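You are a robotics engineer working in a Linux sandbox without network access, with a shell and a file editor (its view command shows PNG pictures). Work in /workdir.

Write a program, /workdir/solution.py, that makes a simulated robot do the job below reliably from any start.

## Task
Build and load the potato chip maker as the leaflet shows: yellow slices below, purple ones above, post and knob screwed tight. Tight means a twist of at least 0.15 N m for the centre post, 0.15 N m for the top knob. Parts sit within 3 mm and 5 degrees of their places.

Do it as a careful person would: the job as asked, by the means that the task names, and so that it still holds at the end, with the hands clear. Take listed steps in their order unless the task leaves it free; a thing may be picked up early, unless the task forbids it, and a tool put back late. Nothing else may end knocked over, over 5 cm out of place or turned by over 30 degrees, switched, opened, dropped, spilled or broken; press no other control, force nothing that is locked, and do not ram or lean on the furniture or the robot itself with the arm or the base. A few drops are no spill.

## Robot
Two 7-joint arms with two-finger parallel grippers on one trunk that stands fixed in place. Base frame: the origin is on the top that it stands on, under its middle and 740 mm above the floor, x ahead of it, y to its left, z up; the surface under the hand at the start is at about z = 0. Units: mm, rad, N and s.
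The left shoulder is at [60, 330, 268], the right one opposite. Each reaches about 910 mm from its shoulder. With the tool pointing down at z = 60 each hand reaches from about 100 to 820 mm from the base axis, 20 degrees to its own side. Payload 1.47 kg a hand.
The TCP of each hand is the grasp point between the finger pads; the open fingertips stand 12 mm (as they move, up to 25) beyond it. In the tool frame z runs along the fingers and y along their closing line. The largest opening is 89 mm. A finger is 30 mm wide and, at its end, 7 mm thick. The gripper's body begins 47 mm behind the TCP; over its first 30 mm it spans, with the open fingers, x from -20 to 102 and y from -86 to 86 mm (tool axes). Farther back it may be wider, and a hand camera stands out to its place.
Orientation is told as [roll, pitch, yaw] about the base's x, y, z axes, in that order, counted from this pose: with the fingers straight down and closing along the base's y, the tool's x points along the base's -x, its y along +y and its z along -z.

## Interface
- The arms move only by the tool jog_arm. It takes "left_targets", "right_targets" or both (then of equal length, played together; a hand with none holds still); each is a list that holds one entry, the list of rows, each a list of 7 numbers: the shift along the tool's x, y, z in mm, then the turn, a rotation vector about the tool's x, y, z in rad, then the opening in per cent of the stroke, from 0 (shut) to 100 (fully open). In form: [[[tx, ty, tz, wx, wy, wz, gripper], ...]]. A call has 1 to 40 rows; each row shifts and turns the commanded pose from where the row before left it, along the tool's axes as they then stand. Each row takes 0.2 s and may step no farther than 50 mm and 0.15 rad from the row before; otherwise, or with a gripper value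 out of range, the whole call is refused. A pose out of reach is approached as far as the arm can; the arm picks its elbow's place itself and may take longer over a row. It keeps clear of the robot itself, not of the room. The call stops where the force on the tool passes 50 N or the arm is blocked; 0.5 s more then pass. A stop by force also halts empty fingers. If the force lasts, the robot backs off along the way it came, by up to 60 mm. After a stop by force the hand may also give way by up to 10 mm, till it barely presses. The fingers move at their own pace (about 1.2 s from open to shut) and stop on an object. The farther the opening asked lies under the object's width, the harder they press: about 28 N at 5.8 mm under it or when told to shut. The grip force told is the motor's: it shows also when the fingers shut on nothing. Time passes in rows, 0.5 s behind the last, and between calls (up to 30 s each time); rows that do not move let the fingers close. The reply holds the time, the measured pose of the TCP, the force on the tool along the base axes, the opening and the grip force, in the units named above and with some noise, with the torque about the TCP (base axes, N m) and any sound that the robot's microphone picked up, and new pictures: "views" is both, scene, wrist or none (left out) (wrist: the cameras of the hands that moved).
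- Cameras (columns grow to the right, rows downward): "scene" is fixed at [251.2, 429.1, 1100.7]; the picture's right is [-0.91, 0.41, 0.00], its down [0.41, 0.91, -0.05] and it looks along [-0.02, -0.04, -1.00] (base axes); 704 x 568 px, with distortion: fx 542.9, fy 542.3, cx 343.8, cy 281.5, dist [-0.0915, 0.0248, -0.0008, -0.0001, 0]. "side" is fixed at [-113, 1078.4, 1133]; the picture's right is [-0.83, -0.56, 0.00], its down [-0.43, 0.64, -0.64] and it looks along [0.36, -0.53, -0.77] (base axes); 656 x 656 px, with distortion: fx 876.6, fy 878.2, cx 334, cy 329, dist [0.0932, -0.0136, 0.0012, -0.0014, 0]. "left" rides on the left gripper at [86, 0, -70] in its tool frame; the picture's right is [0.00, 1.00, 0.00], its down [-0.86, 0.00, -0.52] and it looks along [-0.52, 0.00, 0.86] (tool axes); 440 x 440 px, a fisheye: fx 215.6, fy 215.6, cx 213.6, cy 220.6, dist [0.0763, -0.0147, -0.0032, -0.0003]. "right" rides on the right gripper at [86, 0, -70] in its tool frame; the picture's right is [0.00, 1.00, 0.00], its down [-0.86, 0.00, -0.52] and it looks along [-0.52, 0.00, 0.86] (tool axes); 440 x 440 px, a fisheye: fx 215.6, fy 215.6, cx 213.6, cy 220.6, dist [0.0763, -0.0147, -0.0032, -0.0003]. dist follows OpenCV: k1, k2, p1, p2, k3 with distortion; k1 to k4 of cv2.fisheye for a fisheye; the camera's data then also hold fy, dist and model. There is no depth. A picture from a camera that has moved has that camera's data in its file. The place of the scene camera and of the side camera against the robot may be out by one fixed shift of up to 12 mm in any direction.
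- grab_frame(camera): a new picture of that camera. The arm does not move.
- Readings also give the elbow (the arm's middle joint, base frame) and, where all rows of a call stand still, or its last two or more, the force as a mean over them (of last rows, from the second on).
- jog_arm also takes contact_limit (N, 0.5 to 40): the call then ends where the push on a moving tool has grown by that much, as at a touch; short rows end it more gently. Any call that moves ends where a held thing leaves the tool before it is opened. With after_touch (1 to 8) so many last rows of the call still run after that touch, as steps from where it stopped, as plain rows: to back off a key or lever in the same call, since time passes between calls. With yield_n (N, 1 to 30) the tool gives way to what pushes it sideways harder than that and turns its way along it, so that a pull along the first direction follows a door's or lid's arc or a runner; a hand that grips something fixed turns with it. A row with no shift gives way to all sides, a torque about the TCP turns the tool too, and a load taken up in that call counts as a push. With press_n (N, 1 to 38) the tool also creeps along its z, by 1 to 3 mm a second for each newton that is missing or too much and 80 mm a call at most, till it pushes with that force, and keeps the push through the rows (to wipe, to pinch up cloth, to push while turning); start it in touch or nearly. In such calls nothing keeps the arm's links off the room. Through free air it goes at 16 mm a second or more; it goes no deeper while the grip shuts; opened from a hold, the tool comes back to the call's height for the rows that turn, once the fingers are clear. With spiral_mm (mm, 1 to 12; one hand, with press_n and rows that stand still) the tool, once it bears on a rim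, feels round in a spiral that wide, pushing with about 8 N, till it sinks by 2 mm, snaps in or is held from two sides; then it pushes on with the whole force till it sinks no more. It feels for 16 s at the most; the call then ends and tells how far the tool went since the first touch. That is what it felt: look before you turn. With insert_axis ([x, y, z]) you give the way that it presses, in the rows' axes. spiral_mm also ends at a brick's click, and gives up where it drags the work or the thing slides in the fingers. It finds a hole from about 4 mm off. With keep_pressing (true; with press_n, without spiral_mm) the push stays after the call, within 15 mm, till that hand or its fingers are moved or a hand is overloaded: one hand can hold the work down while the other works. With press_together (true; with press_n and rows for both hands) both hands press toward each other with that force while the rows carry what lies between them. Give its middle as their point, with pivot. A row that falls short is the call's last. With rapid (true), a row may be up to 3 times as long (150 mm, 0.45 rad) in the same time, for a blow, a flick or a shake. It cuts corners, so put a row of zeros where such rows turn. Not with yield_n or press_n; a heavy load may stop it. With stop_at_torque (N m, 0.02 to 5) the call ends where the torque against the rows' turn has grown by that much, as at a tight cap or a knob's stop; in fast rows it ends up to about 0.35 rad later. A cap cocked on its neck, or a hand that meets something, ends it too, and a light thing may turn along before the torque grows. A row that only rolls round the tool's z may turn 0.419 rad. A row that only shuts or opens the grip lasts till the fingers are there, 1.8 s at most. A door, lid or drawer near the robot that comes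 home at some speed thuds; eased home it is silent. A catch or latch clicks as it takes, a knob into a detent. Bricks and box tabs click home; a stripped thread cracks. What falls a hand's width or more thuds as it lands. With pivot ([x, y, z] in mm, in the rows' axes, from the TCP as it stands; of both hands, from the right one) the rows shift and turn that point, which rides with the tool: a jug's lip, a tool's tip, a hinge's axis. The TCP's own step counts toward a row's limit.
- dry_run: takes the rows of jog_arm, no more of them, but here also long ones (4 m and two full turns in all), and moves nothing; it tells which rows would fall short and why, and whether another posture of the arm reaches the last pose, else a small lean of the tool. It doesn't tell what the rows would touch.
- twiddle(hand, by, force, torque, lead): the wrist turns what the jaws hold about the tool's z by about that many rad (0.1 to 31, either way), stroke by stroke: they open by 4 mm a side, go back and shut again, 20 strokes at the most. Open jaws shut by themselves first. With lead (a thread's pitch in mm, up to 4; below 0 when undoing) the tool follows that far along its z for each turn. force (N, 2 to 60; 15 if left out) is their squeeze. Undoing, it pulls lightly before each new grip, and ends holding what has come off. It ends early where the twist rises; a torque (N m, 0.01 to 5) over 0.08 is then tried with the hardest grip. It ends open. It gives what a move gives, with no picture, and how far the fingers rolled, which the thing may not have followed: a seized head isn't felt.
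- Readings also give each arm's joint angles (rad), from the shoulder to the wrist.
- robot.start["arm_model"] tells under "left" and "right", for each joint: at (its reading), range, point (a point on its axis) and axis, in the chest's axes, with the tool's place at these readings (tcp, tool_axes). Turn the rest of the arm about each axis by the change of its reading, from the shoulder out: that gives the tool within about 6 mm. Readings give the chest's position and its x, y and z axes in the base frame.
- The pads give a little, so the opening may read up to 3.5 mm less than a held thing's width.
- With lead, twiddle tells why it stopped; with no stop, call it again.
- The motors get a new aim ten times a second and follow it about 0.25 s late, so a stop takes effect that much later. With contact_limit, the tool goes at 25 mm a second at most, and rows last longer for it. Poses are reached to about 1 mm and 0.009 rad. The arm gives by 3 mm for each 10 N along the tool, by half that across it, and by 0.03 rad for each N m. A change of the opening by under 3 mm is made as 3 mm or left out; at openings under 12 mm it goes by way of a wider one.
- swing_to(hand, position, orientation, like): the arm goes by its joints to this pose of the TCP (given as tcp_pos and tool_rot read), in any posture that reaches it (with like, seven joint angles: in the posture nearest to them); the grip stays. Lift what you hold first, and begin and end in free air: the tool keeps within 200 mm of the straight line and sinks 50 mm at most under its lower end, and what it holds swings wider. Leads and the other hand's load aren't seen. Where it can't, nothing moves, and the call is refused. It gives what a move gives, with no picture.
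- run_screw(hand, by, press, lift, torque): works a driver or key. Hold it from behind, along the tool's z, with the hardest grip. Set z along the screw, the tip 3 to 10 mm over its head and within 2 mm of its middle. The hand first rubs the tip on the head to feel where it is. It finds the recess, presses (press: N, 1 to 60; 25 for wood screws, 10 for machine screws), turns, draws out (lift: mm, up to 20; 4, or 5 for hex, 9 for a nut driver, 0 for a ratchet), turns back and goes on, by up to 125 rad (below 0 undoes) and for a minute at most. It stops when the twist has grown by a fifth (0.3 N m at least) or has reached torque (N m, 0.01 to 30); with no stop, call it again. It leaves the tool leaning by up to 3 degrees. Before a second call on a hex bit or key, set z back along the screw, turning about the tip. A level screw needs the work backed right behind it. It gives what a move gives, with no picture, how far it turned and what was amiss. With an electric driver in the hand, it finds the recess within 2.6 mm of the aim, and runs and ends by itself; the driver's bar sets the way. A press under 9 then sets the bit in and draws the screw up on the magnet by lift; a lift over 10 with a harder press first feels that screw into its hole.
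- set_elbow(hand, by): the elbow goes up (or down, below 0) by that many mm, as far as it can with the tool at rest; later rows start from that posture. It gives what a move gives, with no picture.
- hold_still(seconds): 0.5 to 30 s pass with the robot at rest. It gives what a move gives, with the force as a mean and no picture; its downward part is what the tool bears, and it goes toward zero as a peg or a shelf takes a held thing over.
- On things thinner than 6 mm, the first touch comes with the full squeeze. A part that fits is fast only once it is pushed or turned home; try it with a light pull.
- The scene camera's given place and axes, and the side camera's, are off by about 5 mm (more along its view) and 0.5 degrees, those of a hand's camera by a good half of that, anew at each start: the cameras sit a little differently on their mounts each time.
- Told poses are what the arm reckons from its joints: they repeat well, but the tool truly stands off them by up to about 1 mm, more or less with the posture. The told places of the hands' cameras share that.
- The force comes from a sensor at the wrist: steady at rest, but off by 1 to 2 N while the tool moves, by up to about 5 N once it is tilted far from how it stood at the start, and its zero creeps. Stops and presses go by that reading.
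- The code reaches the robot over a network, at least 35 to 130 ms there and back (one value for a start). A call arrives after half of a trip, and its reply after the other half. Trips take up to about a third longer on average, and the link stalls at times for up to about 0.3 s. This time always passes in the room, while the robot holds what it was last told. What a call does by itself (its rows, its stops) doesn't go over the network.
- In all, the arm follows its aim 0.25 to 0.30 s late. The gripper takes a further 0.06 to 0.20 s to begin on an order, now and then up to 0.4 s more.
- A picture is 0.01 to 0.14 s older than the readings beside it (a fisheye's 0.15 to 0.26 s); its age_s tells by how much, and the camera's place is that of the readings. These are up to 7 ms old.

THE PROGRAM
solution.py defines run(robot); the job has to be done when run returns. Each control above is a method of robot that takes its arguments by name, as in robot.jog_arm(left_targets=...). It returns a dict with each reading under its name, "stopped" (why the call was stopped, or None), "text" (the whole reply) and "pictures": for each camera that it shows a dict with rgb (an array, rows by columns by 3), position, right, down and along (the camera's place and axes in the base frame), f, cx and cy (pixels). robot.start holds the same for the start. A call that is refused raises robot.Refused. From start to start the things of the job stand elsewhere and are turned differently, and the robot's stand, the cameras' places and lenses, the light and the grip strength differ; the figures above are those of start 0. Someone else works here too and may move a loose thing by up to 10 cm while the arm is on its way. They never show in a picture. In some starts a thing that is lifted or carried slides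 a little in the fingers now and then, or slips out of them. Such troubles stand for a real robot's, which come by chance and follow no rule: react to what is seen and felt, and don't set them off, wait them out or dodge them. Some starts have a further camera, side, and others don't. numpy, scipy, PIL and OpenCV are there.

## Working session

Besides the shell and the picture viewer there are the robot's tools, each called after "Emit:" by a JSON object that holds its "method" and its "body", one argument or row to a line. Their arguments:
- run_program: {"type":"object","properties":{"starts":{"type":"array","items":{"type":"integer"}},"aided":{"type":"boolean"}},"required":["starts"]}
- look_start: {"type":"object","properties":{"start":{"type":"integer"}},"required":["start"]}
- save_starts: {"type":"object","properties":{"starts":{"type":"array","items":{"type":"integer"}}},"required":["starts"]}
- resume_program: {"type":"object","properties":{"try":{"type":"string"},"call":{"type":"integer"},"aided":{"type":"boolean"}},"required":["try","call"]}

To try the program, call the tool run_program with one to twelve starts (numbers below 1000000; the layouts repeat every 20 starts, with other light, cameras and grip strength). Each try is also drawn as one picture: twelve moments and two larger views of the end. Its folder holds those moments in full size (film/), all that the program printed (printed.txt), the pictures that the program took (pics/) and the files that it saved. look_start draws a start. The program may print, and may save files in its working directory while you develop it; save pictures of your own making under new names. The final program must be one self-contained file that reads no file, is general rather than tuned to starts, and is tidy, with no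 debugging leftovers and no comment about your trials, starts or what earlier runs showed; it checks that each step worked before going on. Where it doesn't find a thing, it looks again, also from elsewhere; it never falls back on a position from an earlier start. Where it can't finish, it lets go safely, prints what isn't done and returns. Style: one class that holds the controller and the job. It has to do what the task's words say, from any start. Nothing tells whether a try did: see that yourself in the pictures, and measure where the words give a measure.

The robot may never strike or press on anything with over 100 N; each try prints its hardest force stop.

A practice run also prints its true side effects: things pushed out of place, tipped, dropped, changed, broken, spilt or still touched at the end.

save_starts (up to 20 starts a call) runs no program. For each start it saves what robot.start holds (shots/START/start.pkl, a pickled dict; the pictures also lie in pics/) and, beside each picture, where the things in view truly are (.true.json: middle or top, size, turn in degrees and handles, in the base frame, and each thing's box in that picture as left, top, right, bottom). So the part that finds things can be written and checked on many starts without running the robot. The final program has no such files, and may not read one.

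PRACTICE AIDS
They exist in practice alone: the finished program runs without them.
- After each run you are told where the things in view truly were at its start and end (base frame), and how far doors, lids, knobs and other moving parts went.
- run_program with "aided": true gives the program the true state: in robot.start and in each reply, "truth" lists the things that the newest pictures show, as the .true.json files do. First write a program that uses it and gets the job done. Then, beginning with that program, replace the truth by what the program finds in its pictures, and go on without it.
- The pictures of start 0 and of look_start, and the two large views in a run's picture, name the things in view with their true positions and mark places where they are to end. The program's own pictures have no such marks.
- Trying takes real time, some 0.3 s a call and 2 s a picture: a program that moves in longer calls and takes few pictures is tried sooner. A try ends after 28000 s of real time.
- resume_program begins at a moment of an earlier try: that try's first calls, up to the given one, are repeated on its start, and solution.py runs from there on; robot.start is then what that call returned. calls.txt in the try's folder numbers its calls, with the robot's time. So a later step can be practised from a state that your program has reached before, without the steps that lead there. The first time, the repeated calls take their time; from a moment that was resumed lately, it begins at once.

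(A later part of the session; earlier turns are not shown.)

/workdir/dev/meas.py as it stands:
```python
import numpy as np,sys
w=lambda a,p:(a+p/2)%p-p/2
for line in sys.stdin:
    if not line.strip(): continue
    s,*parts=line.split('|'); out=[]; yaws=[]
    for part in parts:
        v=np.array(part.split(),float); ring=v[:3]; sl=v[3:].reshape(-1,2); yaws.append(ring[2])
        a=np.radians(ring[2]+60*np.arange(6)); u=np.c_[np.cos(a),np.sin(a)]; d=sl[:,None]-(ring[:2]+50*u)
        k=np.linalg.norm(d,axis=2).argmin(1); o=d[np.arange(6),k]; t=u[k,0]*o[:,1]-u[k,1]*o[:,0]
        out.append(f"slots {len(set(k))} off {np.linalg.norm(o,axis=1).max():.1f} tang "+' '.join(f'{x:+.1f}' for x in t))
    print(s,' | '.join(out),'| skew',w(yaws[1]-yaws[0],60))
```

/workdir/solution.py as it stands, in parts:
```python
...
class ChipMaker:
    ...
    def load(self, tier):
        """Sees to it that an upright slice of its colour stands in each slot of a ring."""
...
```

View /workdir/dev/check_1042_sides.png

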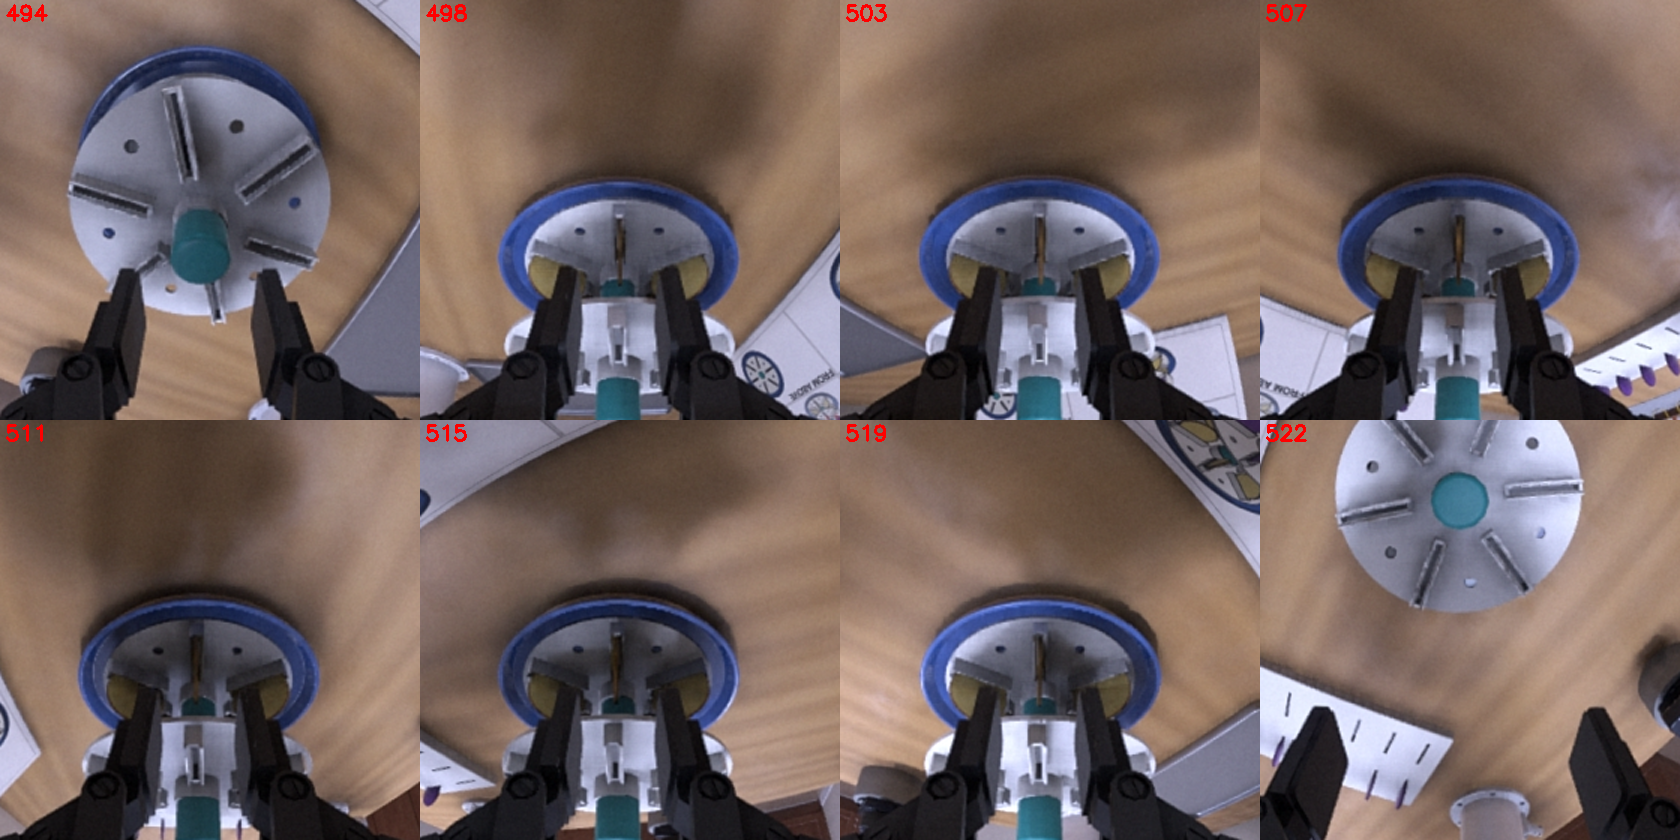

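Emit:
{"method": "run_program", "body": {
  "starts": [1060,1061,1062,1063,1064,1065,1066,1067,1068,1069],
  "aided": false
}}

```text
start 1060: the program ran to its end; ended at 852 s after 545 calls; force stops 0; side effects: none; picture: runs/143_start1060/film.png
truly, at the start (base frame, mm): drip dish middle [322.0, 311.0, 21.0], turned 58.0 degrees; slotted ring middle [239.0, -54.0, 13.0], turned -89.0 degrees; yellow potato slice middle [214.0, 578.0, 28.0], turned -93.0 degrees; yellow potato slice middle [258.0, 576.0, 28.0], turned -93.0 degrees; yellow potato slice middle [302.0, 574.0, 28.0], turned -93.0 degrees; yellow potato slice middle [346.0, 571.0, 28.0], turned -93.0 degrees; yellow potato slice middle [390.0, 569.0, 28.0], turned -93.0 degrees; yellow potato slice middle [434.0, 566.0, 28.0], turned -93.0 degrees; slotted ring middle [389.0, 37.0, 13.0], turned -89.0 degrees; purple potato slice middle [218.0, 658.0, 28.0], turned -93.0 degrees; purple potato slice middle [262.0, 656.0, 28.0], turned -93.0 degrees; purple potato slice middle [306.0, 653.0, 28.0], turned -93.0 degrees; purple potato slice middle [350.0, 651.0, 28.0], turned -93.0 degrees; purple potato slice middle [394.0, 649.0, 28.0], turned -93.0 degrees; purple potato slice middle [438.0, 646.0, 28.0], turned -93.0 degrees; centre post middle [405.0, -93.0, 49.0], turned 91.0 degrees
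truly, at the end (base frame, mm): drip dish middle [322.0, 311.0, 21.0], turned 59.0 degrees; slotted ring middle [323.0, 312.0, 19.0], turned -32.0 degrees; yellow potato slice middle [367.0, 335.0, 35.0], turned -153.0 degrees; yellow potato slice middle [365.0, 285.0, 35.0], turned 147.0 degrees; yellow potato slice middle [321.0, 261.0, 35.0], turned 87.0 degrees; yellow potato slice middle [325.0, 362.0, 35.0], turned -92.0 degrees; yellow potato slice middle [279.0, 289.0, 35.0], turned -152.0 degrees; yellow potato slice middle [282.0, 337.0, 35.0], turned 148.0 degrees; slotted ring middle [322.0, 310.0, 95.0], turned -30.0 degrees; purple potato slice middle [367.0, 285.0, 111.0], turned 150.0 degrees; purple potato slice middle [367.0, 336.0, 111.0], turned -150.0 degrees; purple potato slice middle [323.0, 260.0, 111.0], turned 90.0 degrees; purple potato slice middle [323.0, 361.0, 111.0], turned -90.0 degrees; purple potato slice middle [280.0, 286.0, 111.0], turned -150.0 degrees; purple potato slice middle [281.0, 335.0, 111.0], turned 149.0 degrees; centre post middle [322.0, 311.0, 72.0], turned 141.0 degrees
The post is tight at 0.45 N m.
The knob is tight at 0.31 N m.

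start 1061: the program ran to its end; ended at 924 s after 596 calls; force stops 0; side effects: none; picture: runs/143_start1061/film.png
truly, at the start (base frame, mm): drip dish middle [347.0, 353.0, 21.0], turned 86.0 degrees; slotted ring middle [247.0, -131.0, 13.0], turned -84.0 degrees; yellow potato slice middle [213.0, 646.0, 28.0], turned -104.0 degrees; yellow potato slice middle [255.0, 636.0, 28.0], turned -104.0 degrees; yellow potato slice middle [298.0, 625.0, 28.0], turned -104.0 degrees; yellow potato slice middle [341.0, 614.0, 28.0], turned -104.0 degrees; yellow potato slice middle [383.0, 603.0, 28.0], turned -104.0 degrees; yellow potato slice middle [426.0, 593.0, 28.0], turned -104.0 degrees; slotted ring middle [387.0, -26.0, 13.0], turned -84.0 degrees; purple potato slice middle [232.0, 724.0, 28.0], turned -104.0 degrees; purple potato slice middle [275.0, 713.0, 28.0], turned -104.0 degrees; purple potato slice middle [318.0, 702.0, 28.0], turned -104.0 degrees; purple potato slice middle [360.0, 692.0, 28.0], turned -104.0 degrees; purple potato slice middle [403.0, 681.0, 28.0], turned -104.0 degrees; purple potato slice middle [446.0, 670.0, 28.0], turned -104.0 degrees; centre post middle [415.0, -154.0, 49.0], turned 96.0 degrees
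truly, at the end (base frame, mm): drip dish middle [347.0, 353.0, 21.0], turned 86.0 degrees; slotted ring middle [348.0, 354.0, 19.0], turned -24.0 degrees; yellow potato slice middle [395.0, 333.0, 35.0], turned 156.0 degrees; yellow potato slice middle [389.0, 384.0, 35.0], turned -144.0 degrees; yellow potato slice middle [354.0, 303.0, 35.0], turned 95.0 degrees; yellow potato slice middle [342.0, 404.0, 35.0], turned -84.0 degrees; yellow potato slice middle [303.0, 374.0, 35.0], turned 156.0 degrees; yellow potato slice middle [309.0, 325.0, 35.0], turned -144.0 degrees; slotted ring middle [348.0, 354.0, 95.0], turned -21.0 degrees; purple potato slice middle [395.0, 335.0, 111.0], turned 159.0 degrees; purple potato slice middle [387.0, 386.0, 111.0], turned -142.0 degrees; purple potato slice middle [356.0, 304.0, 111.0], turned 99.0 degrees; purple potato slice middle [340.0, 404.0, 111.0], turned -81.0 degrees; purple potato slice middle [309.0, 323.0, 111.0], turned -141.0 degrees; purple potato slice middle [302.0, 373.0, 111.0], turned 159.0 degrees; centre post middle [347.0, 353.0, 72.0], turned 146.0 degrees
Setback: the yellow slice slipped out of the fingers.
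The post is tight at 0.35 N m.
The knob is tight at 0.28 N m.

start 1062: the program ran to its end; ended at 1011 s after 613 calls; force stops 0; side effects: none; picture: runs/143_start1062/film.png
truly, at the start (base frame, mm): drip dish middle [326.0, -33.0, 21.0], turned -166.0 degrees; slotted ring middle [243.0, -446.0, 13.0], turned -79.0 degrees; yellow potato slice middle [217.0, 248.0, 28.0], turned -85.0 degrees; yellow potato slice middle [261.0, 252.0, 28.0], turned -85.0 degrees; yellow potato slice middle [305.0, 256.0, 28.0], turned -85.0 degrees; yellow potato slice middle [349.0, 259.0, 28.0], turned -85.0 degrees; yellow potato slice middle [393.0, 263.0, 28.0], turned -85.0 degrees; yellow potato slice middle [437.0, 267.0, 28.0], turned -85.0 degrees; slotted ring middle [373.0, -329.0, 13.0], turned -79.0 degrees; purple potato slice middle [211.0, 328.0, 28.0], turned -85.0 degrees; purple potato slice middle [254.0, 332.0, 28.0], turned -85.0 degrees; purple potato slice middle [298.0, 335.0, 28.0], turned -85.0 degrees; purple potato slice middle [342.0, 339.0, 28.0], turned -85.0 degrees; purple potato slice middle [386.0, 343.0, 28.0], turned -85.0 degrees; purple potato slice middle [430.0, 346.0, 28.0], turned -85.0 degrees; centre post middle [412.0, -453.0, 49.0], turned 101.0 degrees
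truly, at the end (base frame, mm): drip dish middle [325.0, -33.0, 21.0], turned -166.0 degrees; slotted ring middle [325.0, -33.0, 19.0], turned 38.0 degrees; yellow potato slice middle [333.0, -83.0, 35.0], turned -82.0 degrees; yellow potato slice middle [374.0, -52.0, 35.0], turned -22.0 degrees; yellow potato slice middle [286.0, -64.0, 35.0], turned 38.0 degrees; yellow potato slice middle [364.0, -3.0, 35.0], turned 38.0 degrees; yellow potato slice middle [278.0, -13.0, 35.0], turned -22.0 degrees; yellow potato slice middle [319.0, 17.0, 35.0], turned -82.0 degrees; slotted ring middle [326.0, -33.0, 95.0], turned -22.0 degrees; purple potato slice middle [334.0, -83.0, 111.0], turned 98.0 degrees; purple potato slice middle [373.0, -51.0, 111.0], turned -22.0 degrees; purple potato slice middle [286.0, -65.0, 111.0], turned 38.0 degrees; purple potato slice middle [364.0, -3.0, 111.0], turned 38.0 degrees; purple potato slice middle [278.0, -13.0, 111.0], turned -22.0 degrees; purple potato slice middle [319.0, 18.0, 111.0], turned -81.0 degrees; centre post middle [325.0, -33.0, 72.0], turned -179.0 degrees
The post is tight at 0.32 N m.
The knob is tight at 0.31 N m.

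start 1063: the program ran to its end; ended at 981 s after 609 calls; force stops 0; side effects: none; picture: runs/143_start1063/film.png
truly, at the start (base frame, mm): drip dish middle [284.0, 331.0, 21.0], turned -132.0 degrees; slotted ring middle [180.0, -161.0, 13.0], turned -89.0 degrees; yellow potato slice middle [178.0, 624.0, 28.0], turned -96.0 degrees; yellow potato slice middle [222.0, 619.0, 28.0], turned -96.0 degrees; yellow potato slice middle [266.0, 615.0, 28.0], turned -96.0 degrees; yellow potato slice middle [309.0, 610.0, 28.0], turned -96.0 degrees; yellow potato slice middle [353.0, 606.0, 28.0], turned -96.0 degrees; yellow potato slice middle [397.0, 601.0, 28.0], turned -96.0 degrees; slotted ring middle [329.0, -68.0, 13.0], turned -89.0 degrees; purple potato slice middle [186.0, 703.0, 28.0], turned -96.0 degrees; purple potato slice middle [230.0, 699.0, 28.0], turned -96.0 degrees; purple potato slice middle [274.0, 694.0, 28.0], turned -96.0 degrees; purple potato slice middle [318.0, 690.0, 28.0], turned -96.0 degrees; purple potato slice middle [361.0, 685.0, 28.0], turned -96.0 degrees; purple potato slice middle [405.0, 681.0, 28.0], turned -96.0 degrees; centre post middle [346.0, -198.0, 49.0], turned 91.0 degrees
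truly, at the end (base frame, mm): drip dish middle [283.0, 331.0, 21.0], turned -132.0 degrees; slotted ring middle [284.0, 331.0, 19.0], turned -25.0 degrees; yellow potato slice middle [331.0, 309.0, 35.0], turned 155.0 degrees; yellow potato slice middle [326.0, 360.0, 35.0], turned -145.0 degrees; yellow potato slice middle [289.0, 280.0, 35.0], turned 95.0 degrees; yellow potato slice middle [280.0, 382.0, 35.0], turned -85.0 degrees; yellow potato slice middle [245.0, 302.0, 35.0], turned -145.0 degrees; yellow potato slice middle [237.0, 353.0, 35.0], turned 156.0 degrees; slotted ring middle [284.0, 331.0, 95.0], turned -22.0 degrees; purple potato slice middle [331.0, 313.0, 111.0], turned 159.0 degrees; purple potato slice middle [325.0, 363.0, 111.0], turned -142.0 degrees; purple potato slice middle [292.0, 280.0, 111.0], turned 99.0 degrees; purple potato slice middle [277.0, 381.0, 111.0], turned -81.0 degrees; purple potato slice middle [246.0, 300.0, 111.0], turned -142.0 degrees; purple potato slice middle [239.0, 348.0, 111.0], turned 158.0 degrees; centre post middle [283.0, 331.0, 72.0], turned 142.0 degrees
Setback: the yellow slice slipped out of the fingers.
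The post is tight at 0.35 N m.
The knob is tight at 0.29 N m.
Setback: the purple slice slipped out of the fingers.

start 1064: the program ran to its end; ended at 991 s after 618 calls; force stops 0; side effects: none; picture: runs/143_start1064/film.png
truly, at the start (base frame, mm): drip dish middle [342.0, 1.0, 21.0], turned -159.0 degrees; slotted ring middle [269.0, -412.0, 13.0], turned -92.0 degrees; yellow potato slice middle [224.0, 361.0, 28.0], turned -108.0 degrees; yellow potato slice middle [266.0, 348.0, 28.0], turned -108.0 degrees; yellow potato slice middle [308.0, 334.0, 28.0], turned -108.0 degrees; yellow potato slice middle [350.0, 321.0, 28.0], turned -108.0 degrees; yellow potato slice middle [391.0, 307.0, 28.0], turned -108.0 degrees; yellow potato slice middle [433.0, 294.0, 28.0], turned -108.0 degrees; slotted ring middle [422.0, -327.0, 13.0], turned -92.0 degrees; purple potato slice middle [248.0, 437.0, 28.0], turned -108.0 degrees; purple potato slice middle [290.0, 424.0, 28.0], turned -108.0 degrees; purple potato slice middle [332.0, 410.0, 28.0], turned -108.0 degrees; purple potato slice middle [374.0, 397.0, 28.0], turned -108.0 degrees; purple potato slice middle [416.0, 384.0, 28.0], turned -108.0 degrees; purple potato slice middle [458.0, 370.0, 28.0], turned -108.0 degrees; centre post middle [432.0, -458.0, 49.0], turned 88.0 degrees
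truly, at the end (base frame, mm): drip dish middle [343.0, 1.0, 21.0], turned -159.0 degrees; slotted ring middle [343.0, 1.0, 95.0], turned -19.0 degrees; yellow potato slice middle [388.0, -15.0, 35.0], turned 160.0 degrees; yellow potato slice middle [351.0, -47.0, 35.0], turned 100.0 degrees; yellow potato slice middle [383.0, 34.0, 35.0], turned -139.0 degrees; yellow potato slice middle [304.0, -31.0, 35.0], turned 40.0 degrees; yellow potato slice middle [298.0, 17.0, 35.0], turned 160.0 degrees; yellow potato slice middle [335.0, 50.0, 35.0], turned 101.0 degrees; slotted ring middle [343.0, 1.0, 19.0], turned -20.0 degrees; purple potato slice middle [352.0, -48.0, 111.0], turned 101.0 degrees; purple potato slice middle [391.0, -16.0, 111.0], turned 161.0 degrees; purple potato slice middle [304.0, -33.0, 111.0], turned 41.0 degrees; purple potato slice middle [382.0, 34.0, 111.0], turned -139.0 degrees; purple potato slice middle [297.0, 16.0, 111.0], turned 161.0 degrees; purple potato slice middle [334.0, 49.0, 111.0], turned 101.0 degrees; centre post middle [343.0, 1.0, 72.0], turned 167.0 degrees
The post is tight at 0.33 N m.
The knob is tight at 0.29 N m.

start 1065: the program ran to its end; ended at 996 s after 648 calls; force stops 0; side effects: none; picture: runs/143_start1065/film.png
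truly, at the start (base frame, mm): drip dish middle [281.0, 147.0, 21.0], turned 54.0 degrees; slotted ring middle [234.0, -209.0, 13.0], turned -93.0 degrees; yellow potato slice middle [173.0, 512.0, 28.0], turned -98.0 degrees; yellow potato slice middle [217.0, 506.0, 28.0], turned -98.0 degrees; yellow potato slice middle [260.0, 500.0, 28.0], turned -98.0 degrees; yellow potato slice middle [304.0, 494.0, 28.0], turned -98.0 degrees; yellow potato slice middle [348.0, 488.0, 28.0], turned -98.0 degrees; yellow potato slice middle [391.0, 482.0, 28.0], turned -98.0 degrees; slotted ring middle [390.0, -128.0, 13.0], turned -93.0 degrees; purple potato slice middle [184.0, 591.0, 28.0], turned -98.0 degrees; purple potato slice middle [228.0, 585.0, 28.0], turned -98.0 degrees; purple potato slice middle [271.0, 579.0, 28.0], turned -98.0 degrees; purple potato slice middle [315.0, 573.0, 28.0], turned -98.0 degrees; purple potato slice middle [358.0, 567.0, 28.0], turned -98.0 degrees; purple potato slice middle [402.0, 561.0, 28.0], turned -98.0 degrees; centre post middle [397.0, -259.0, 49.0], turned 87.0 degrees
truly, at the end (base frame, mm): drip dish middle [281.0, 146.0, 21.0], turned 53.0 degrees; slotted ring middle [282.0, 146.0, 95.0], turned -68.0 degrees; yellow potato slice middle [331.0, 139.0, 35.0], turned 171.0 degrees; yellow potato slice middle [301.0, 98.0, 35.0], turned 111.0 degrees; yellow potato slice middle [314.0, 186.0, 35.0], turned -129.0 degrees; yellow potato slice middle [250.0, 108.0, 35.0], turned 51.0 degrees; yellow potato slice middle [265.0, 192.0, 35.0], turned 111.0 degrees; yellow potato slice middle [234.0, 154.0, 35.0], turned 171.0 degrees; slotted ring middle [282.0, 146.0, 19.0], turned -69.0 degrees; purple potato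 slice middle [302.0, 99.0, 111.0], turned 112.0 degrees; purple potato slice middle [333.0, 139.0, 111.0], turned 172.0 degrees; purple potato slice middle [313.0, 186.0, 111.0], turned -128.0 degrees; purple potato slice middle [233.0, 153.0, 111.0], turned 172.0 degrees; purple potato slice middle [250.0, 105.0, 111.0], turned -128.0 degrees; purple potato slice middle [265.0, 191.0, 111.0], turned 112.0 degrees; top knob middle [281.0, 146.0, 118.0], turned 76.0 degrees
Setback: the ring was moved.
The post is tight at 0.30 N m.
The knob is tight at 0.31 N m.
Setback: it found no way there; nothing moved.
Setback: the purple slice slipped out of the fingers.

start 1066: the program ran to its end; ended at 974 s after 617 calls; force stops 0; side effects: none; picture: runs/143_start1066/film.png
truly, at the start (base frame, mm): drip dish middle [289.0, -122.0, 21.0], turned 165.0 degrees; slotted ring middle [158.0, -586.0, 13.0], turned -104.0 degrees; yellow potato slice middle [190.0, 77.0, 28.0], turned -92.0 degrees; yellow potato slice middle [234.0, 75.0, 28.0], turned -92.0 degrees; yellow potato slice middle [278.0, 74.0, 28.0], turned -92.0 degrees; yellow potato slice middle [322.0, 73.0, 28.0], turned -92.0 degrees; yellow potato slice middle [366.0, 72.0, 28.0], turned -92.0 degrees; yellow potato slice middle [410.0, 71.0, 28.0], turned -92.0 degrees; slotted ring middle [325.0, -535.0, 13.0], turned -104.0 degrees; purple potato slice middle [192.0, 157.0, 28.0], turned -92.0 degrees; purple potato slice middle [236.0, 155.0, 28.0], turned -92.0 degrees; purple potato slice middle [280.0, 154.0, 28.0], turned -92.0 degrees; purple potato slice middle [324.0, 153.0, 28.0], turned -92.0 degrees; purple potato slice middle [368.0, 152.0, 28.0],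 turned -92.0 degrees; purple potato slice middle [412.0, 151.0, 28.0], turned -92.0 degrees; centre post middle [308.0, -665.0, 49.0], turned 76.0 degrees
truly, at the end (base frame, mm): drip dish middle [288.0, -122.0, 21.0], turned 165.0 degrees; slotted ring middle [289.0, -122.0, 19.0], turned 27.0 degrees; yellow potato slice middle [287.0, -170.0, 35.0], turned -93.0 degrees; yellow potato slice middle [330.0, -148.0, 35.0], turned -33.0 degrees; yellow potato slice middle [244.0, -146.0, 35.0], turned 27.0 degrees; yellow potato slice middle [333.0, -100.0, 35.0], turned 27.0 degrees; yellow potato slice middle [247.0, -94.0, 35.0], turned -32.0 degrees; yellow potato slice middle [292.0, -71.0, 35.0], turned -92.0 degrees; slotted ring middle [288.0, -122.0, 95.0], turned -33.0 degrees; purple potato slice middle [331.0, -151.0, 111.0], turned -33.0 degrees; purple potato slice middle [285.0, -170.0, 111.0], turned -93.0 degrees; purple potato slice middle [331.0, -100.0, 111.0], turned 27.0 degrees; purple potato slice middle [242.0, -145.0, 111.0], turned 27.0 degrees; purple potato slice middle [245.0, -94.0, 111.0], turned -33.0 degrees; purple potato slice middle [291.0, -70.0, 111.0], turned -93.0 degrees; centre post middle [288.0, -122.0, 72.0], turned 156.0 degrees
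Setback: the right camera does not show its fingers well.
The post is tight at 0.27 N m.
The knob is tight at 0.34 N m.

start 1067: the program ran to its end; ended at 1030 s after 665 calls; force stops 0; side effects: none; picture: runs/143_start1067/film.png
truly, at the start (base frame, mm): drip dish middle [338.0, -75.0, 21.0], turned -14.0 degrees; slotted ring middle [259.0, -514.0, 13.0], turned -85.0 degrees; yellow potato slice middle [215.0, 209.0, 28.0], turned -83.0 degrees; yellow potato slice middle [259.0, 215.0, 28.0], turned -83.0 degrees; yellow potato slice middle [302.0, 220.0, 28.0], turned -83.0 degrees; yellow potato slice middle [346.0, 226.0, 28.0], turned -83.0 degrees; yellow potato slice middle [390.0, 231.0, 28.0], turned -83.0 degrees; yellow potato slice middle [433.0, 236.0, 28.0], turned -83.0 degrees; slotted ring middle [401.0, -411.0, 13.0], turned -85.0 degrees; purple potato slice middle [205.0, 289.0, 28.0], turned -83.0 degrees; purple potato slice middle [249.0, 294.0, 28.0], turned -83.0 degrees; purple potato slice middle [292.0, 299.0, 28.0], turned -83.0 degrees; purple potato slice middle [336.0, 305.0, 28.0], turned -83.0 degrees; purple potato slice middle [380.0, 310.0, 28.0], turned -83.0 degrees; purple potato slice middle [423.0, 316.0, 28.0], turned -83.0 degrees; centre post middle [427.0, -540.0, 49.0], turned 95.0 degrees
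truly, at the end (base frame, mm): drip dish middle [338.0, -75.0, 21.0], turned -14.0 degrees; slotted ring middle [339.0, -75.0, 19.0], turned 41.0 degrees; yellow potato slice middle [348.0, -126.0, 35.0], turned -79.0 degrees; yellow potato slice middle [385.0, -91.0, 35.0], turned -19.0 degrees; yellow potato slice middle [300.0, -108.0, 35.0], turned 40.0 degrees; yellow potato slice middle [376.0, -43.0, 35.0], turned 40.0 degrees; yellow potato slice middle [291.0, -58.0, 35.0], turned -20.0 degrees; yellow potato slice middle [330.0, -25.0, 35.0], turned -80.0 degrees; slotted ring middle [339.0, -75.0, 95.0], turned -79.0 degrees; purple potato slice middle [348.0, -125.0, 111.0], turned 100.0 degrees; purple potato slice middle [386.0, -93.0, 111.0], turned -20.0 degrees; purple potato slice middle [299.0, -108.0, 111.0], turned 40.0 degrees; purple potato slice middle [376.0, -43.0, 111.0], turned 40.0 degrees; purple potato slice middle [291.0, -58.0, 111.0], turned -20.0 degrees; purple potato slice middle [329.0, -26.0, 111.0], turned -79.0 degrees; centre post middle [338.0, -75.0, 72.0], turned 145.0 degrees
Setback: the yellow slice slipped out of the fingers.
The post is tight at 0.25 N m.
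The knob is tight at 0.31 N m.

start 1068: the program ran to its end; ended at 918 s after 588 calls; force stops 0; side effects: none; picture: runs/143_start1068/film.png
truly, at the start (base frame, mm): drip dish middle [330.0, 0.0, 21.0], turned 86.0 degrees; slotted ring middle [234.0, -375.0, 13.0], turned -87.0 degrees; yellow potato slice middle [245.0, 340.0, 28.0], turned -82.0 degrees; yellow potato slice middle [288.0, 346.0, 28.0], turned -82.0 degrees; yellow potato slice middle [332.0, 352.0, 28.0], turned -82.0 degrees; yellow potato slice middle [376.0, 358.0, 28.0], turned -82.0 degrees; yellow potato slice middle [419.0, 364.0, 28.0], turned -82.0 degrees; yellow potato slice middle [463.0, 370.0, 28.0], turned -82.0 degrees; slotted ring middle [380.0, -278.0, 13.0], turned -87.0 degrees; purple potato slice middle [234.0, 419.0, 28.0], turned -82.0 degrees; purple potato slice middle [278.0, 425.0, 28.0], turned -82.0 degrees; purple potato slice middle [321.0, 431.0, 28.0], turned -82.0 degrees; purple potato slice middle [365.0, 437.0, 28.0], turned -82.0 degrees; purple potato slice middle [408.0, 443.0, 28.0], turned -82.0 degrees; purple potato slice middle [452.0, 449.0, 28.0], turned -82.0 degrees; centre post middle [401.0, -407.0, 49.0], turned 93.0 degrees
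truly, at the end (base frame, mm): drip dish middle [330.0, -1.0, 21.0], turned 86.0 degrees; slotted ring middle [330.0, -1.0, 19.0], turned -21.0 degrees; yellow potato slice middle [378.0, -18.0, 35.0], turned 160.0 degrees; yellow potato slice middle [338.0, -49.0, 35.0], turned -81.0 degrees; yellow potato slice middle [368.0, 30.0, 35.0], turned 39.0 degrees; yellow potato slice middle [293.0, -32.0, 35.0], turned -140.0 degrees; yellow potato slice middle [322.0, 50.0, 35.0], turned -80.0 degrees; yellow potato slice middle [284.0, 17.0, 35.0], turned -21.0 degrees; slotted ring middle [330.0, 0.0, 95.0], turned -20.0 degrees; purple potato slice middle [339.0, -48.0, 111.0], turned 100.0 degrees; purple potato slice middle [378.0, -18.0, 111.0], turned 160.0 degrees; purple potato slice middle [291.0, -33.0, 111.0], turned 40.0 degrees; purple potato slice middle [370.0, 32.0, 111.0], turned -140.0 degrees; purple potato slice middle [285.0, 17.0, 111.0], turned 160.0 degrees; purple potato slice middle [322.0, 47.0, 111.0], turned 100.0 degrees; centre post middle [330.0, -1.0, 72.0], turned 143.0 degrees
The post is tight at 0.35 N m.
The knob is tight at 0.30 N m.

start 1069: the program ran to its end; ended at 1056 s after 686 calls; force stops 0; side effects: none; picture: runs/143_start1069/film.png
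truly, at the start (base frame, mm): drip dish middle [357.0, 194.0, 21.0], turned -19.0 degrees; slotted ring middle [270.0, -244.0, 13.0], turned -100.0 degrees; yellow potato slice middle [225.0, 488.0, 28.0], turned -101.0 degrees; yellow potato slice middle [269.0, 480.0, 28.0], turned -101.0 degrees; yellow potato slice middle [312.0, 471.0, 28.0], turned -101.0 degrees; yellow potato slice middle [355.0, 463.0, 28.0], turned -101.0 degrees; yellow potato slice middle [398.0, 455.0, 28.0], turned -101.0 degrees; yellow potato slice middle [442.0, 447.0, 28.0], turned -101.0 degrees; slotted ring middle [434.0, -182.0, 13.0], turned -100.0 degrees; purple potato slice middle [240.0, 566.0, 28.0], turned -101.0 degrees; purple potato slice middle [284.0, 558.0, 28.0], turned -101.0 degrees; purple potato slice middle [327.0, 550.0, 28.0], turned -101.0 degrees; purple potato slice middle [370.0, 542.0, 28.0], turned -101.0 degrees; purple potato slice middle [413.0, 534.0, 28.0], turned -101.0 degrees; purple potato slice middle [457.0, 525.0, 28.0], turned -101.0 degrees; centre post middle [425.0, -313.0, 49.0], turned 80.0 degrees
truly, at the end (base frame, mm): drip dish middle [357.0, 194.0, 21.0], turned -19.0 degrees; slotted ring middle [357.0, 193.0, 95.0], turned -54.0 degrees; yellow potato slice middle [388.0, 153.0, 35.0], turned 126.0 degrees; yellow potato slice middle [408.0, 199.0, 35.0], turned -174.0 degrees; yellow potato slice middle [338.0, 148.0, 35.0], turned 66.0 degrees; yellow potato slice middle [378.0, 240.0, 35.0], turned -113.0 degrees; yellow potato slice middle [309.0, 188.0, 35.0], turned -173.0 degrees; yellow potato slice middle [328.0, 233.0, 35.0], turned 127.0 degrees; slotted ring middle [357.0, 194.0, 19.0], turned -53.0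 degrees; purple potato slice middle [388.0, 152.0, 111.0], turned 126.0 degrees; purple potato slice middle [408.0, 199.0, 111.0], turned -174.0 degrees; purple potato slice middle [337.0, 147.0, 111.0], turned 66.0 degrees; purple potato slice middle [378.0, 239.0, 111.0], turned -115.0 degrees; purple potato slice middle [309.0, 188.0, 111.0], turned -174.0 degrees; purple potato slice middle [328.0, 232.0, 111.0], turned 126.0 degrees; centre post middle [357.0, 194.0, 72.0], turned 130.0 degrees
Setback: the yellow slice slipped out of the fingers.
The post is tight at 0.31 N m.
Setback: the knob was moved.
The knob is tight at 0.34 N m.
Setback: the purple slice slipped out of the fingers.
```

```bash
cd /workdir && cmp solution.py dev/final_v11.py && cmp solution.py runs/143_start1069/solution.py && echo same && python3 dev/meas.py <<'E'
1060|323 312 -32 367 335 365 285 321 261 325 362 279 289 282 337|322 310 -30 367 285 367 336 323 260 323 361 280 286 281 335
1061|348 354 -24 395 333 389 384 354 303 342 404 303 374 309 325|348 354 -21 395 335 387 386 356 304 340 404 309 323 302 373
1062|325 -33 38 333 -83 374 -52 286 -64 364 -3 278 -13 319 17|326 -33 -22 334 -83 373 -51 286 -65 364 -3 278 -13 319 18
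1063|284 331 -25 331 309 326 360 289 280 280 382 245 302 237 353|284 331 -22 331 313 325 363 292 280 277 381 246 300 239 348
1064|343 1 -20 388 -15 351 -47 383 34 304 -31 298 17 335 50|343 1 -19 352 -48 391 -16 304 -33 382 34 297 16 334 49
1065|282 146 -69 331 139 301 98 314 186 250 108 265 192 234 154|282 146 -68 302 99 333 139 313 186 233 153 250 105 265 191
1066|289 -122 27 287 -170 330 -148 244 -146 333 -100 247 -94 292 -71|288 -122 -33 331 -151 285 -170 331 -100 242 -145 245 -94 291 -70
1067|339 -75 41 348 -126 385 -91 300 -108 376 -43 291 -58 330 -25|339 -75 -79 348 -125 386 -93 299 -108 376 -43 291 -58 329 -26
1068|330 -1 -21 378 -18 338 -49 368 30 293 -32 322 50 284 17|330 0 -20 339 -48 378 -18 291 -33 370 32 285 17 322 47
1069|357 194 -53 388 153 408 199 338 148 378 240 309 188 328 233|357 193 -54 388 152 408 199 337 147 378 239 309 188 328 232
E
python3 - <<'E'
import cv2,json,glob,numpy as np
dish={1060:(322,311),1061:(347,353),1062:(325,-33),1063:(283,331),1064:(343,1),1065:(281,146),1066:(288,-122),1067:(338,-75),1068:(330,-1),1069:(357,194)}
ims=[]
for s,(x,y) in dish.items():
    fs=sorted(glob.glob(f'runs/143_start{s}/pics/*.png'))
    p=fs[-1]; im=cv2.imread(p); j=json.load(open(p[:-4]+'.json'))
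    d=np.array([x,y,100.])-j['position']; c=np.array([d@j['right'],d@j['down'],d@j['along']])
    th=np.arctan2(np.hypot(c[0],c[1]),c[2]); u=c[:2]/np.hypot(c[0],c[1])*th*215.6+[j['cx'],j['cy']]
    cr=cv2.resize(cv2.getRectSubPix(im,(220,220),(float(u[0]),float(u[1]))),(380,380),interpolation=cv2.INTER_CUBIC)
    cv2.putText(cr,f'{s} {p.split("/")[-1][:-4]}',(5,20),0,0.6,(0,0,255),2); ims.append(cr)
cv2.imwrite('dev/check_143_ends.png',np.vstack([np.hstack(ims[:5]),np.hstack(ims[5:])]))
E
grep -h "slipped" runs/14[123]_start*/printed.txt | sort | uniq -c; grep -l "slipped" runs/14[123]_start*/printed.txt | wc -l; grep -h -v -e slipped -e "is tight" runs/14[123]_start*/printed.txt | sort | uniq -c; grep -h "is tight" runs/14[123]_start*/printed.txt | awk '{print $2,$6}' | sort | awk '{if(!($1 in lo))lo[$1]=$2; hi[$1]=$2; n[$1]++} END{for(k in lo)print k,n[k],lo[k],hi[k]}'
```

```text
same
1060 slots 6 off 2.1 tang -0.3 -0.6 -0.2 -0.3 -0.3 +0.5 | slots 6 off 2.3 tang +0.8 +0.0 +1.0 -1.0 -0.2 -1.2 | skew 2.0
1061 slots 6 off 1.5 tang -0.1 +0.2 +0.6 +0.7 +0.0 +0.5 | slots 6 off 1.3 tang -0.9 +0.3 +0.1 +0.1 -0.5 -1.3 | skew 3.0
1062 slots 6 off 2.7 tang +1.0 +0.7 +0.4 -0.4 -0.9 -1.0 | slots 6 off 2.1 tang +1.0 +0.9 +0.6 +0.2 -0.6 -0.2 | skew 0.0
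1063 slots 6 off 2.0 tang -0.1 -0.3 +0.5 -0.5 +1.4 -0.1 | slots 6 off 2.2 tang +0.9 -0.0 +0.8 -0.0 +1.0 +1.1 | skew 3.0
1064 slots 6 off 2.3 tang +0.4 -0.5 -0.4 -0.6 +0.4 -0.6 | slots 6 off 1.8 tang -0.5 -0.4 +0.1 -0.7 +0.8 -0.3 | skew 1.0
1065 slots 6 off 1.7 tang +0.8 +0.5 +0.3 -1.0 -0.6 -0.4 | slots 6 off 2.2 tang +0.9 +0.2 +0.2 -0.1 +0.0 -1.1 | skew 1.0
1066 slots 6 off 2.0 tang +0.5 +0.5 +1.0 -0.4 -0.6 -0.3 | slots 6 off 2.1 tang -0.9 -0.5 +0.1 -0.4 -0.1 -0.3 | skew 0.0
1067 slots 6 off 2.0 tang -0.9 -0.2 -0.7 -0.1 -0.4 -0.7 | slots 6 off 2.3 tang -0.7 -1.7 -1.3 -0.1 -0.4 +0.5 | skew 0.0
1068 slots 6 off 1.9 tang +1.3 +0.4 +0.2 +0.8 -0.1 -0.3 | slots 6 off 2.3 tang +0.5 -0.5 +0.2 -1.2 -0.6 -0.3 | skew 1.0
1069 slots 6 off 1.8 tang +0.1 -1.3 +0.5 -1.4 +0.1 -0.3 | slots 6 off 1.7 tang +1.0 +0.6 +0.4 -0.5 -0.0 +0.5 | skew -1.0
      9 Setback: the purple slice slipped out of the fingers.
      1 Setback: the ring slipped out of the fingers.
     10 Setback: the yellow slice slipped out of the fingers.
15
      1 Setback: it found no way there; nothing moved.
      2 Setback: the knob was moved.
      1 Setback: the left camera does not show its fingers well.
      5 Setback: the right camera does not show its fingers well.
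      1 Setback: the ring was moved.
      2 Setback: the upper ring has turned on its stud.
knob 30 0.28 0.40
post 30 0.25 0.46
```

View /workdir/dev/check_143_ends.png

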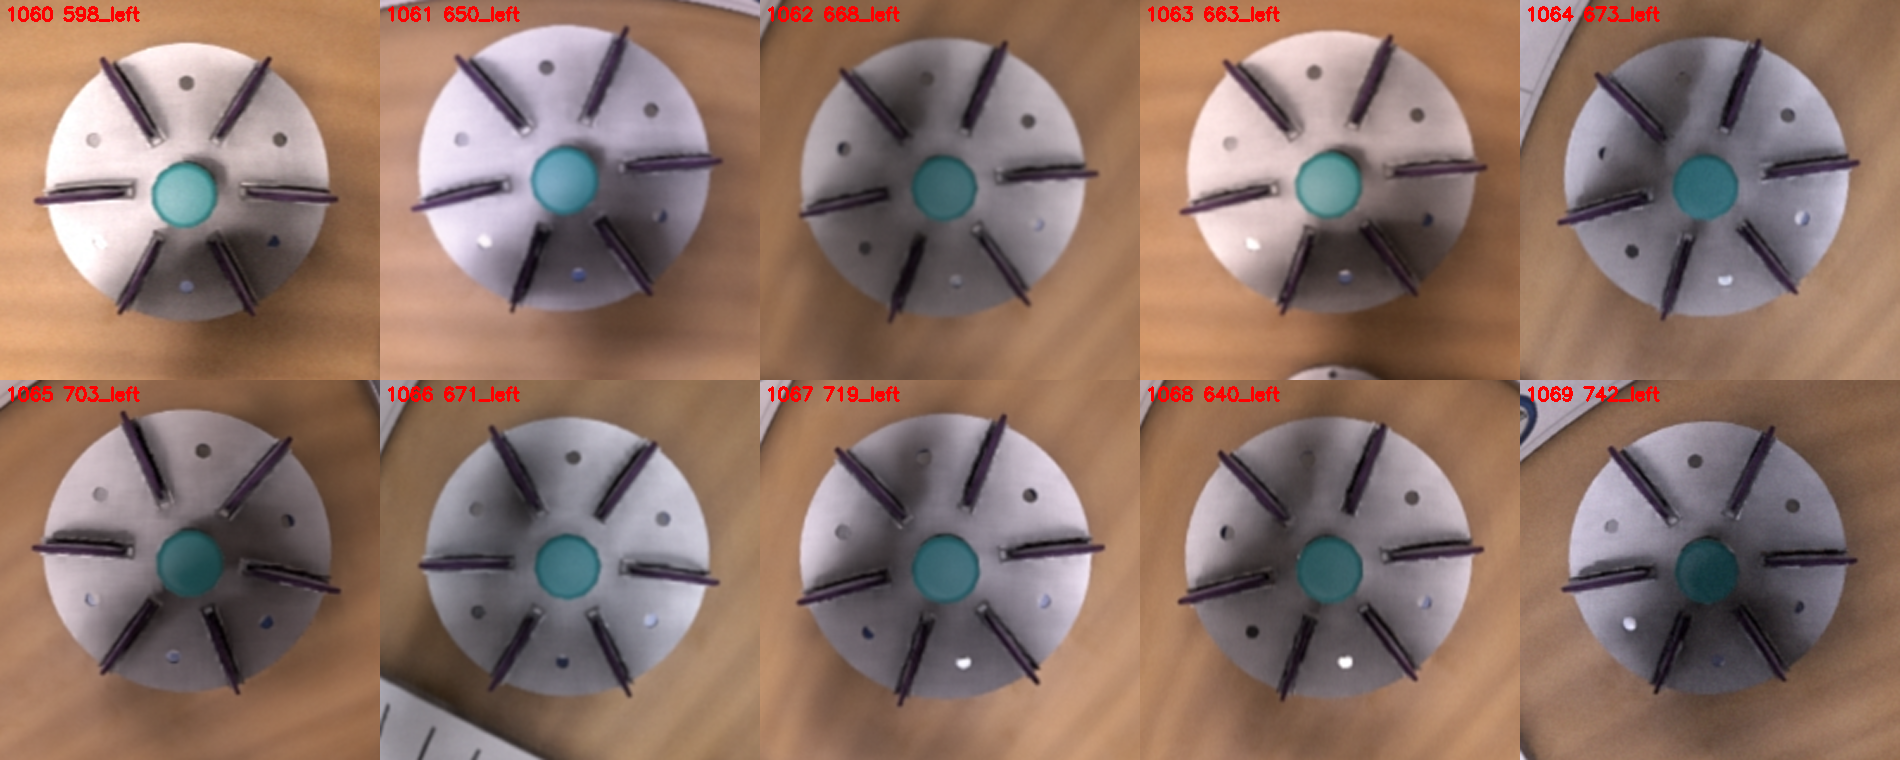

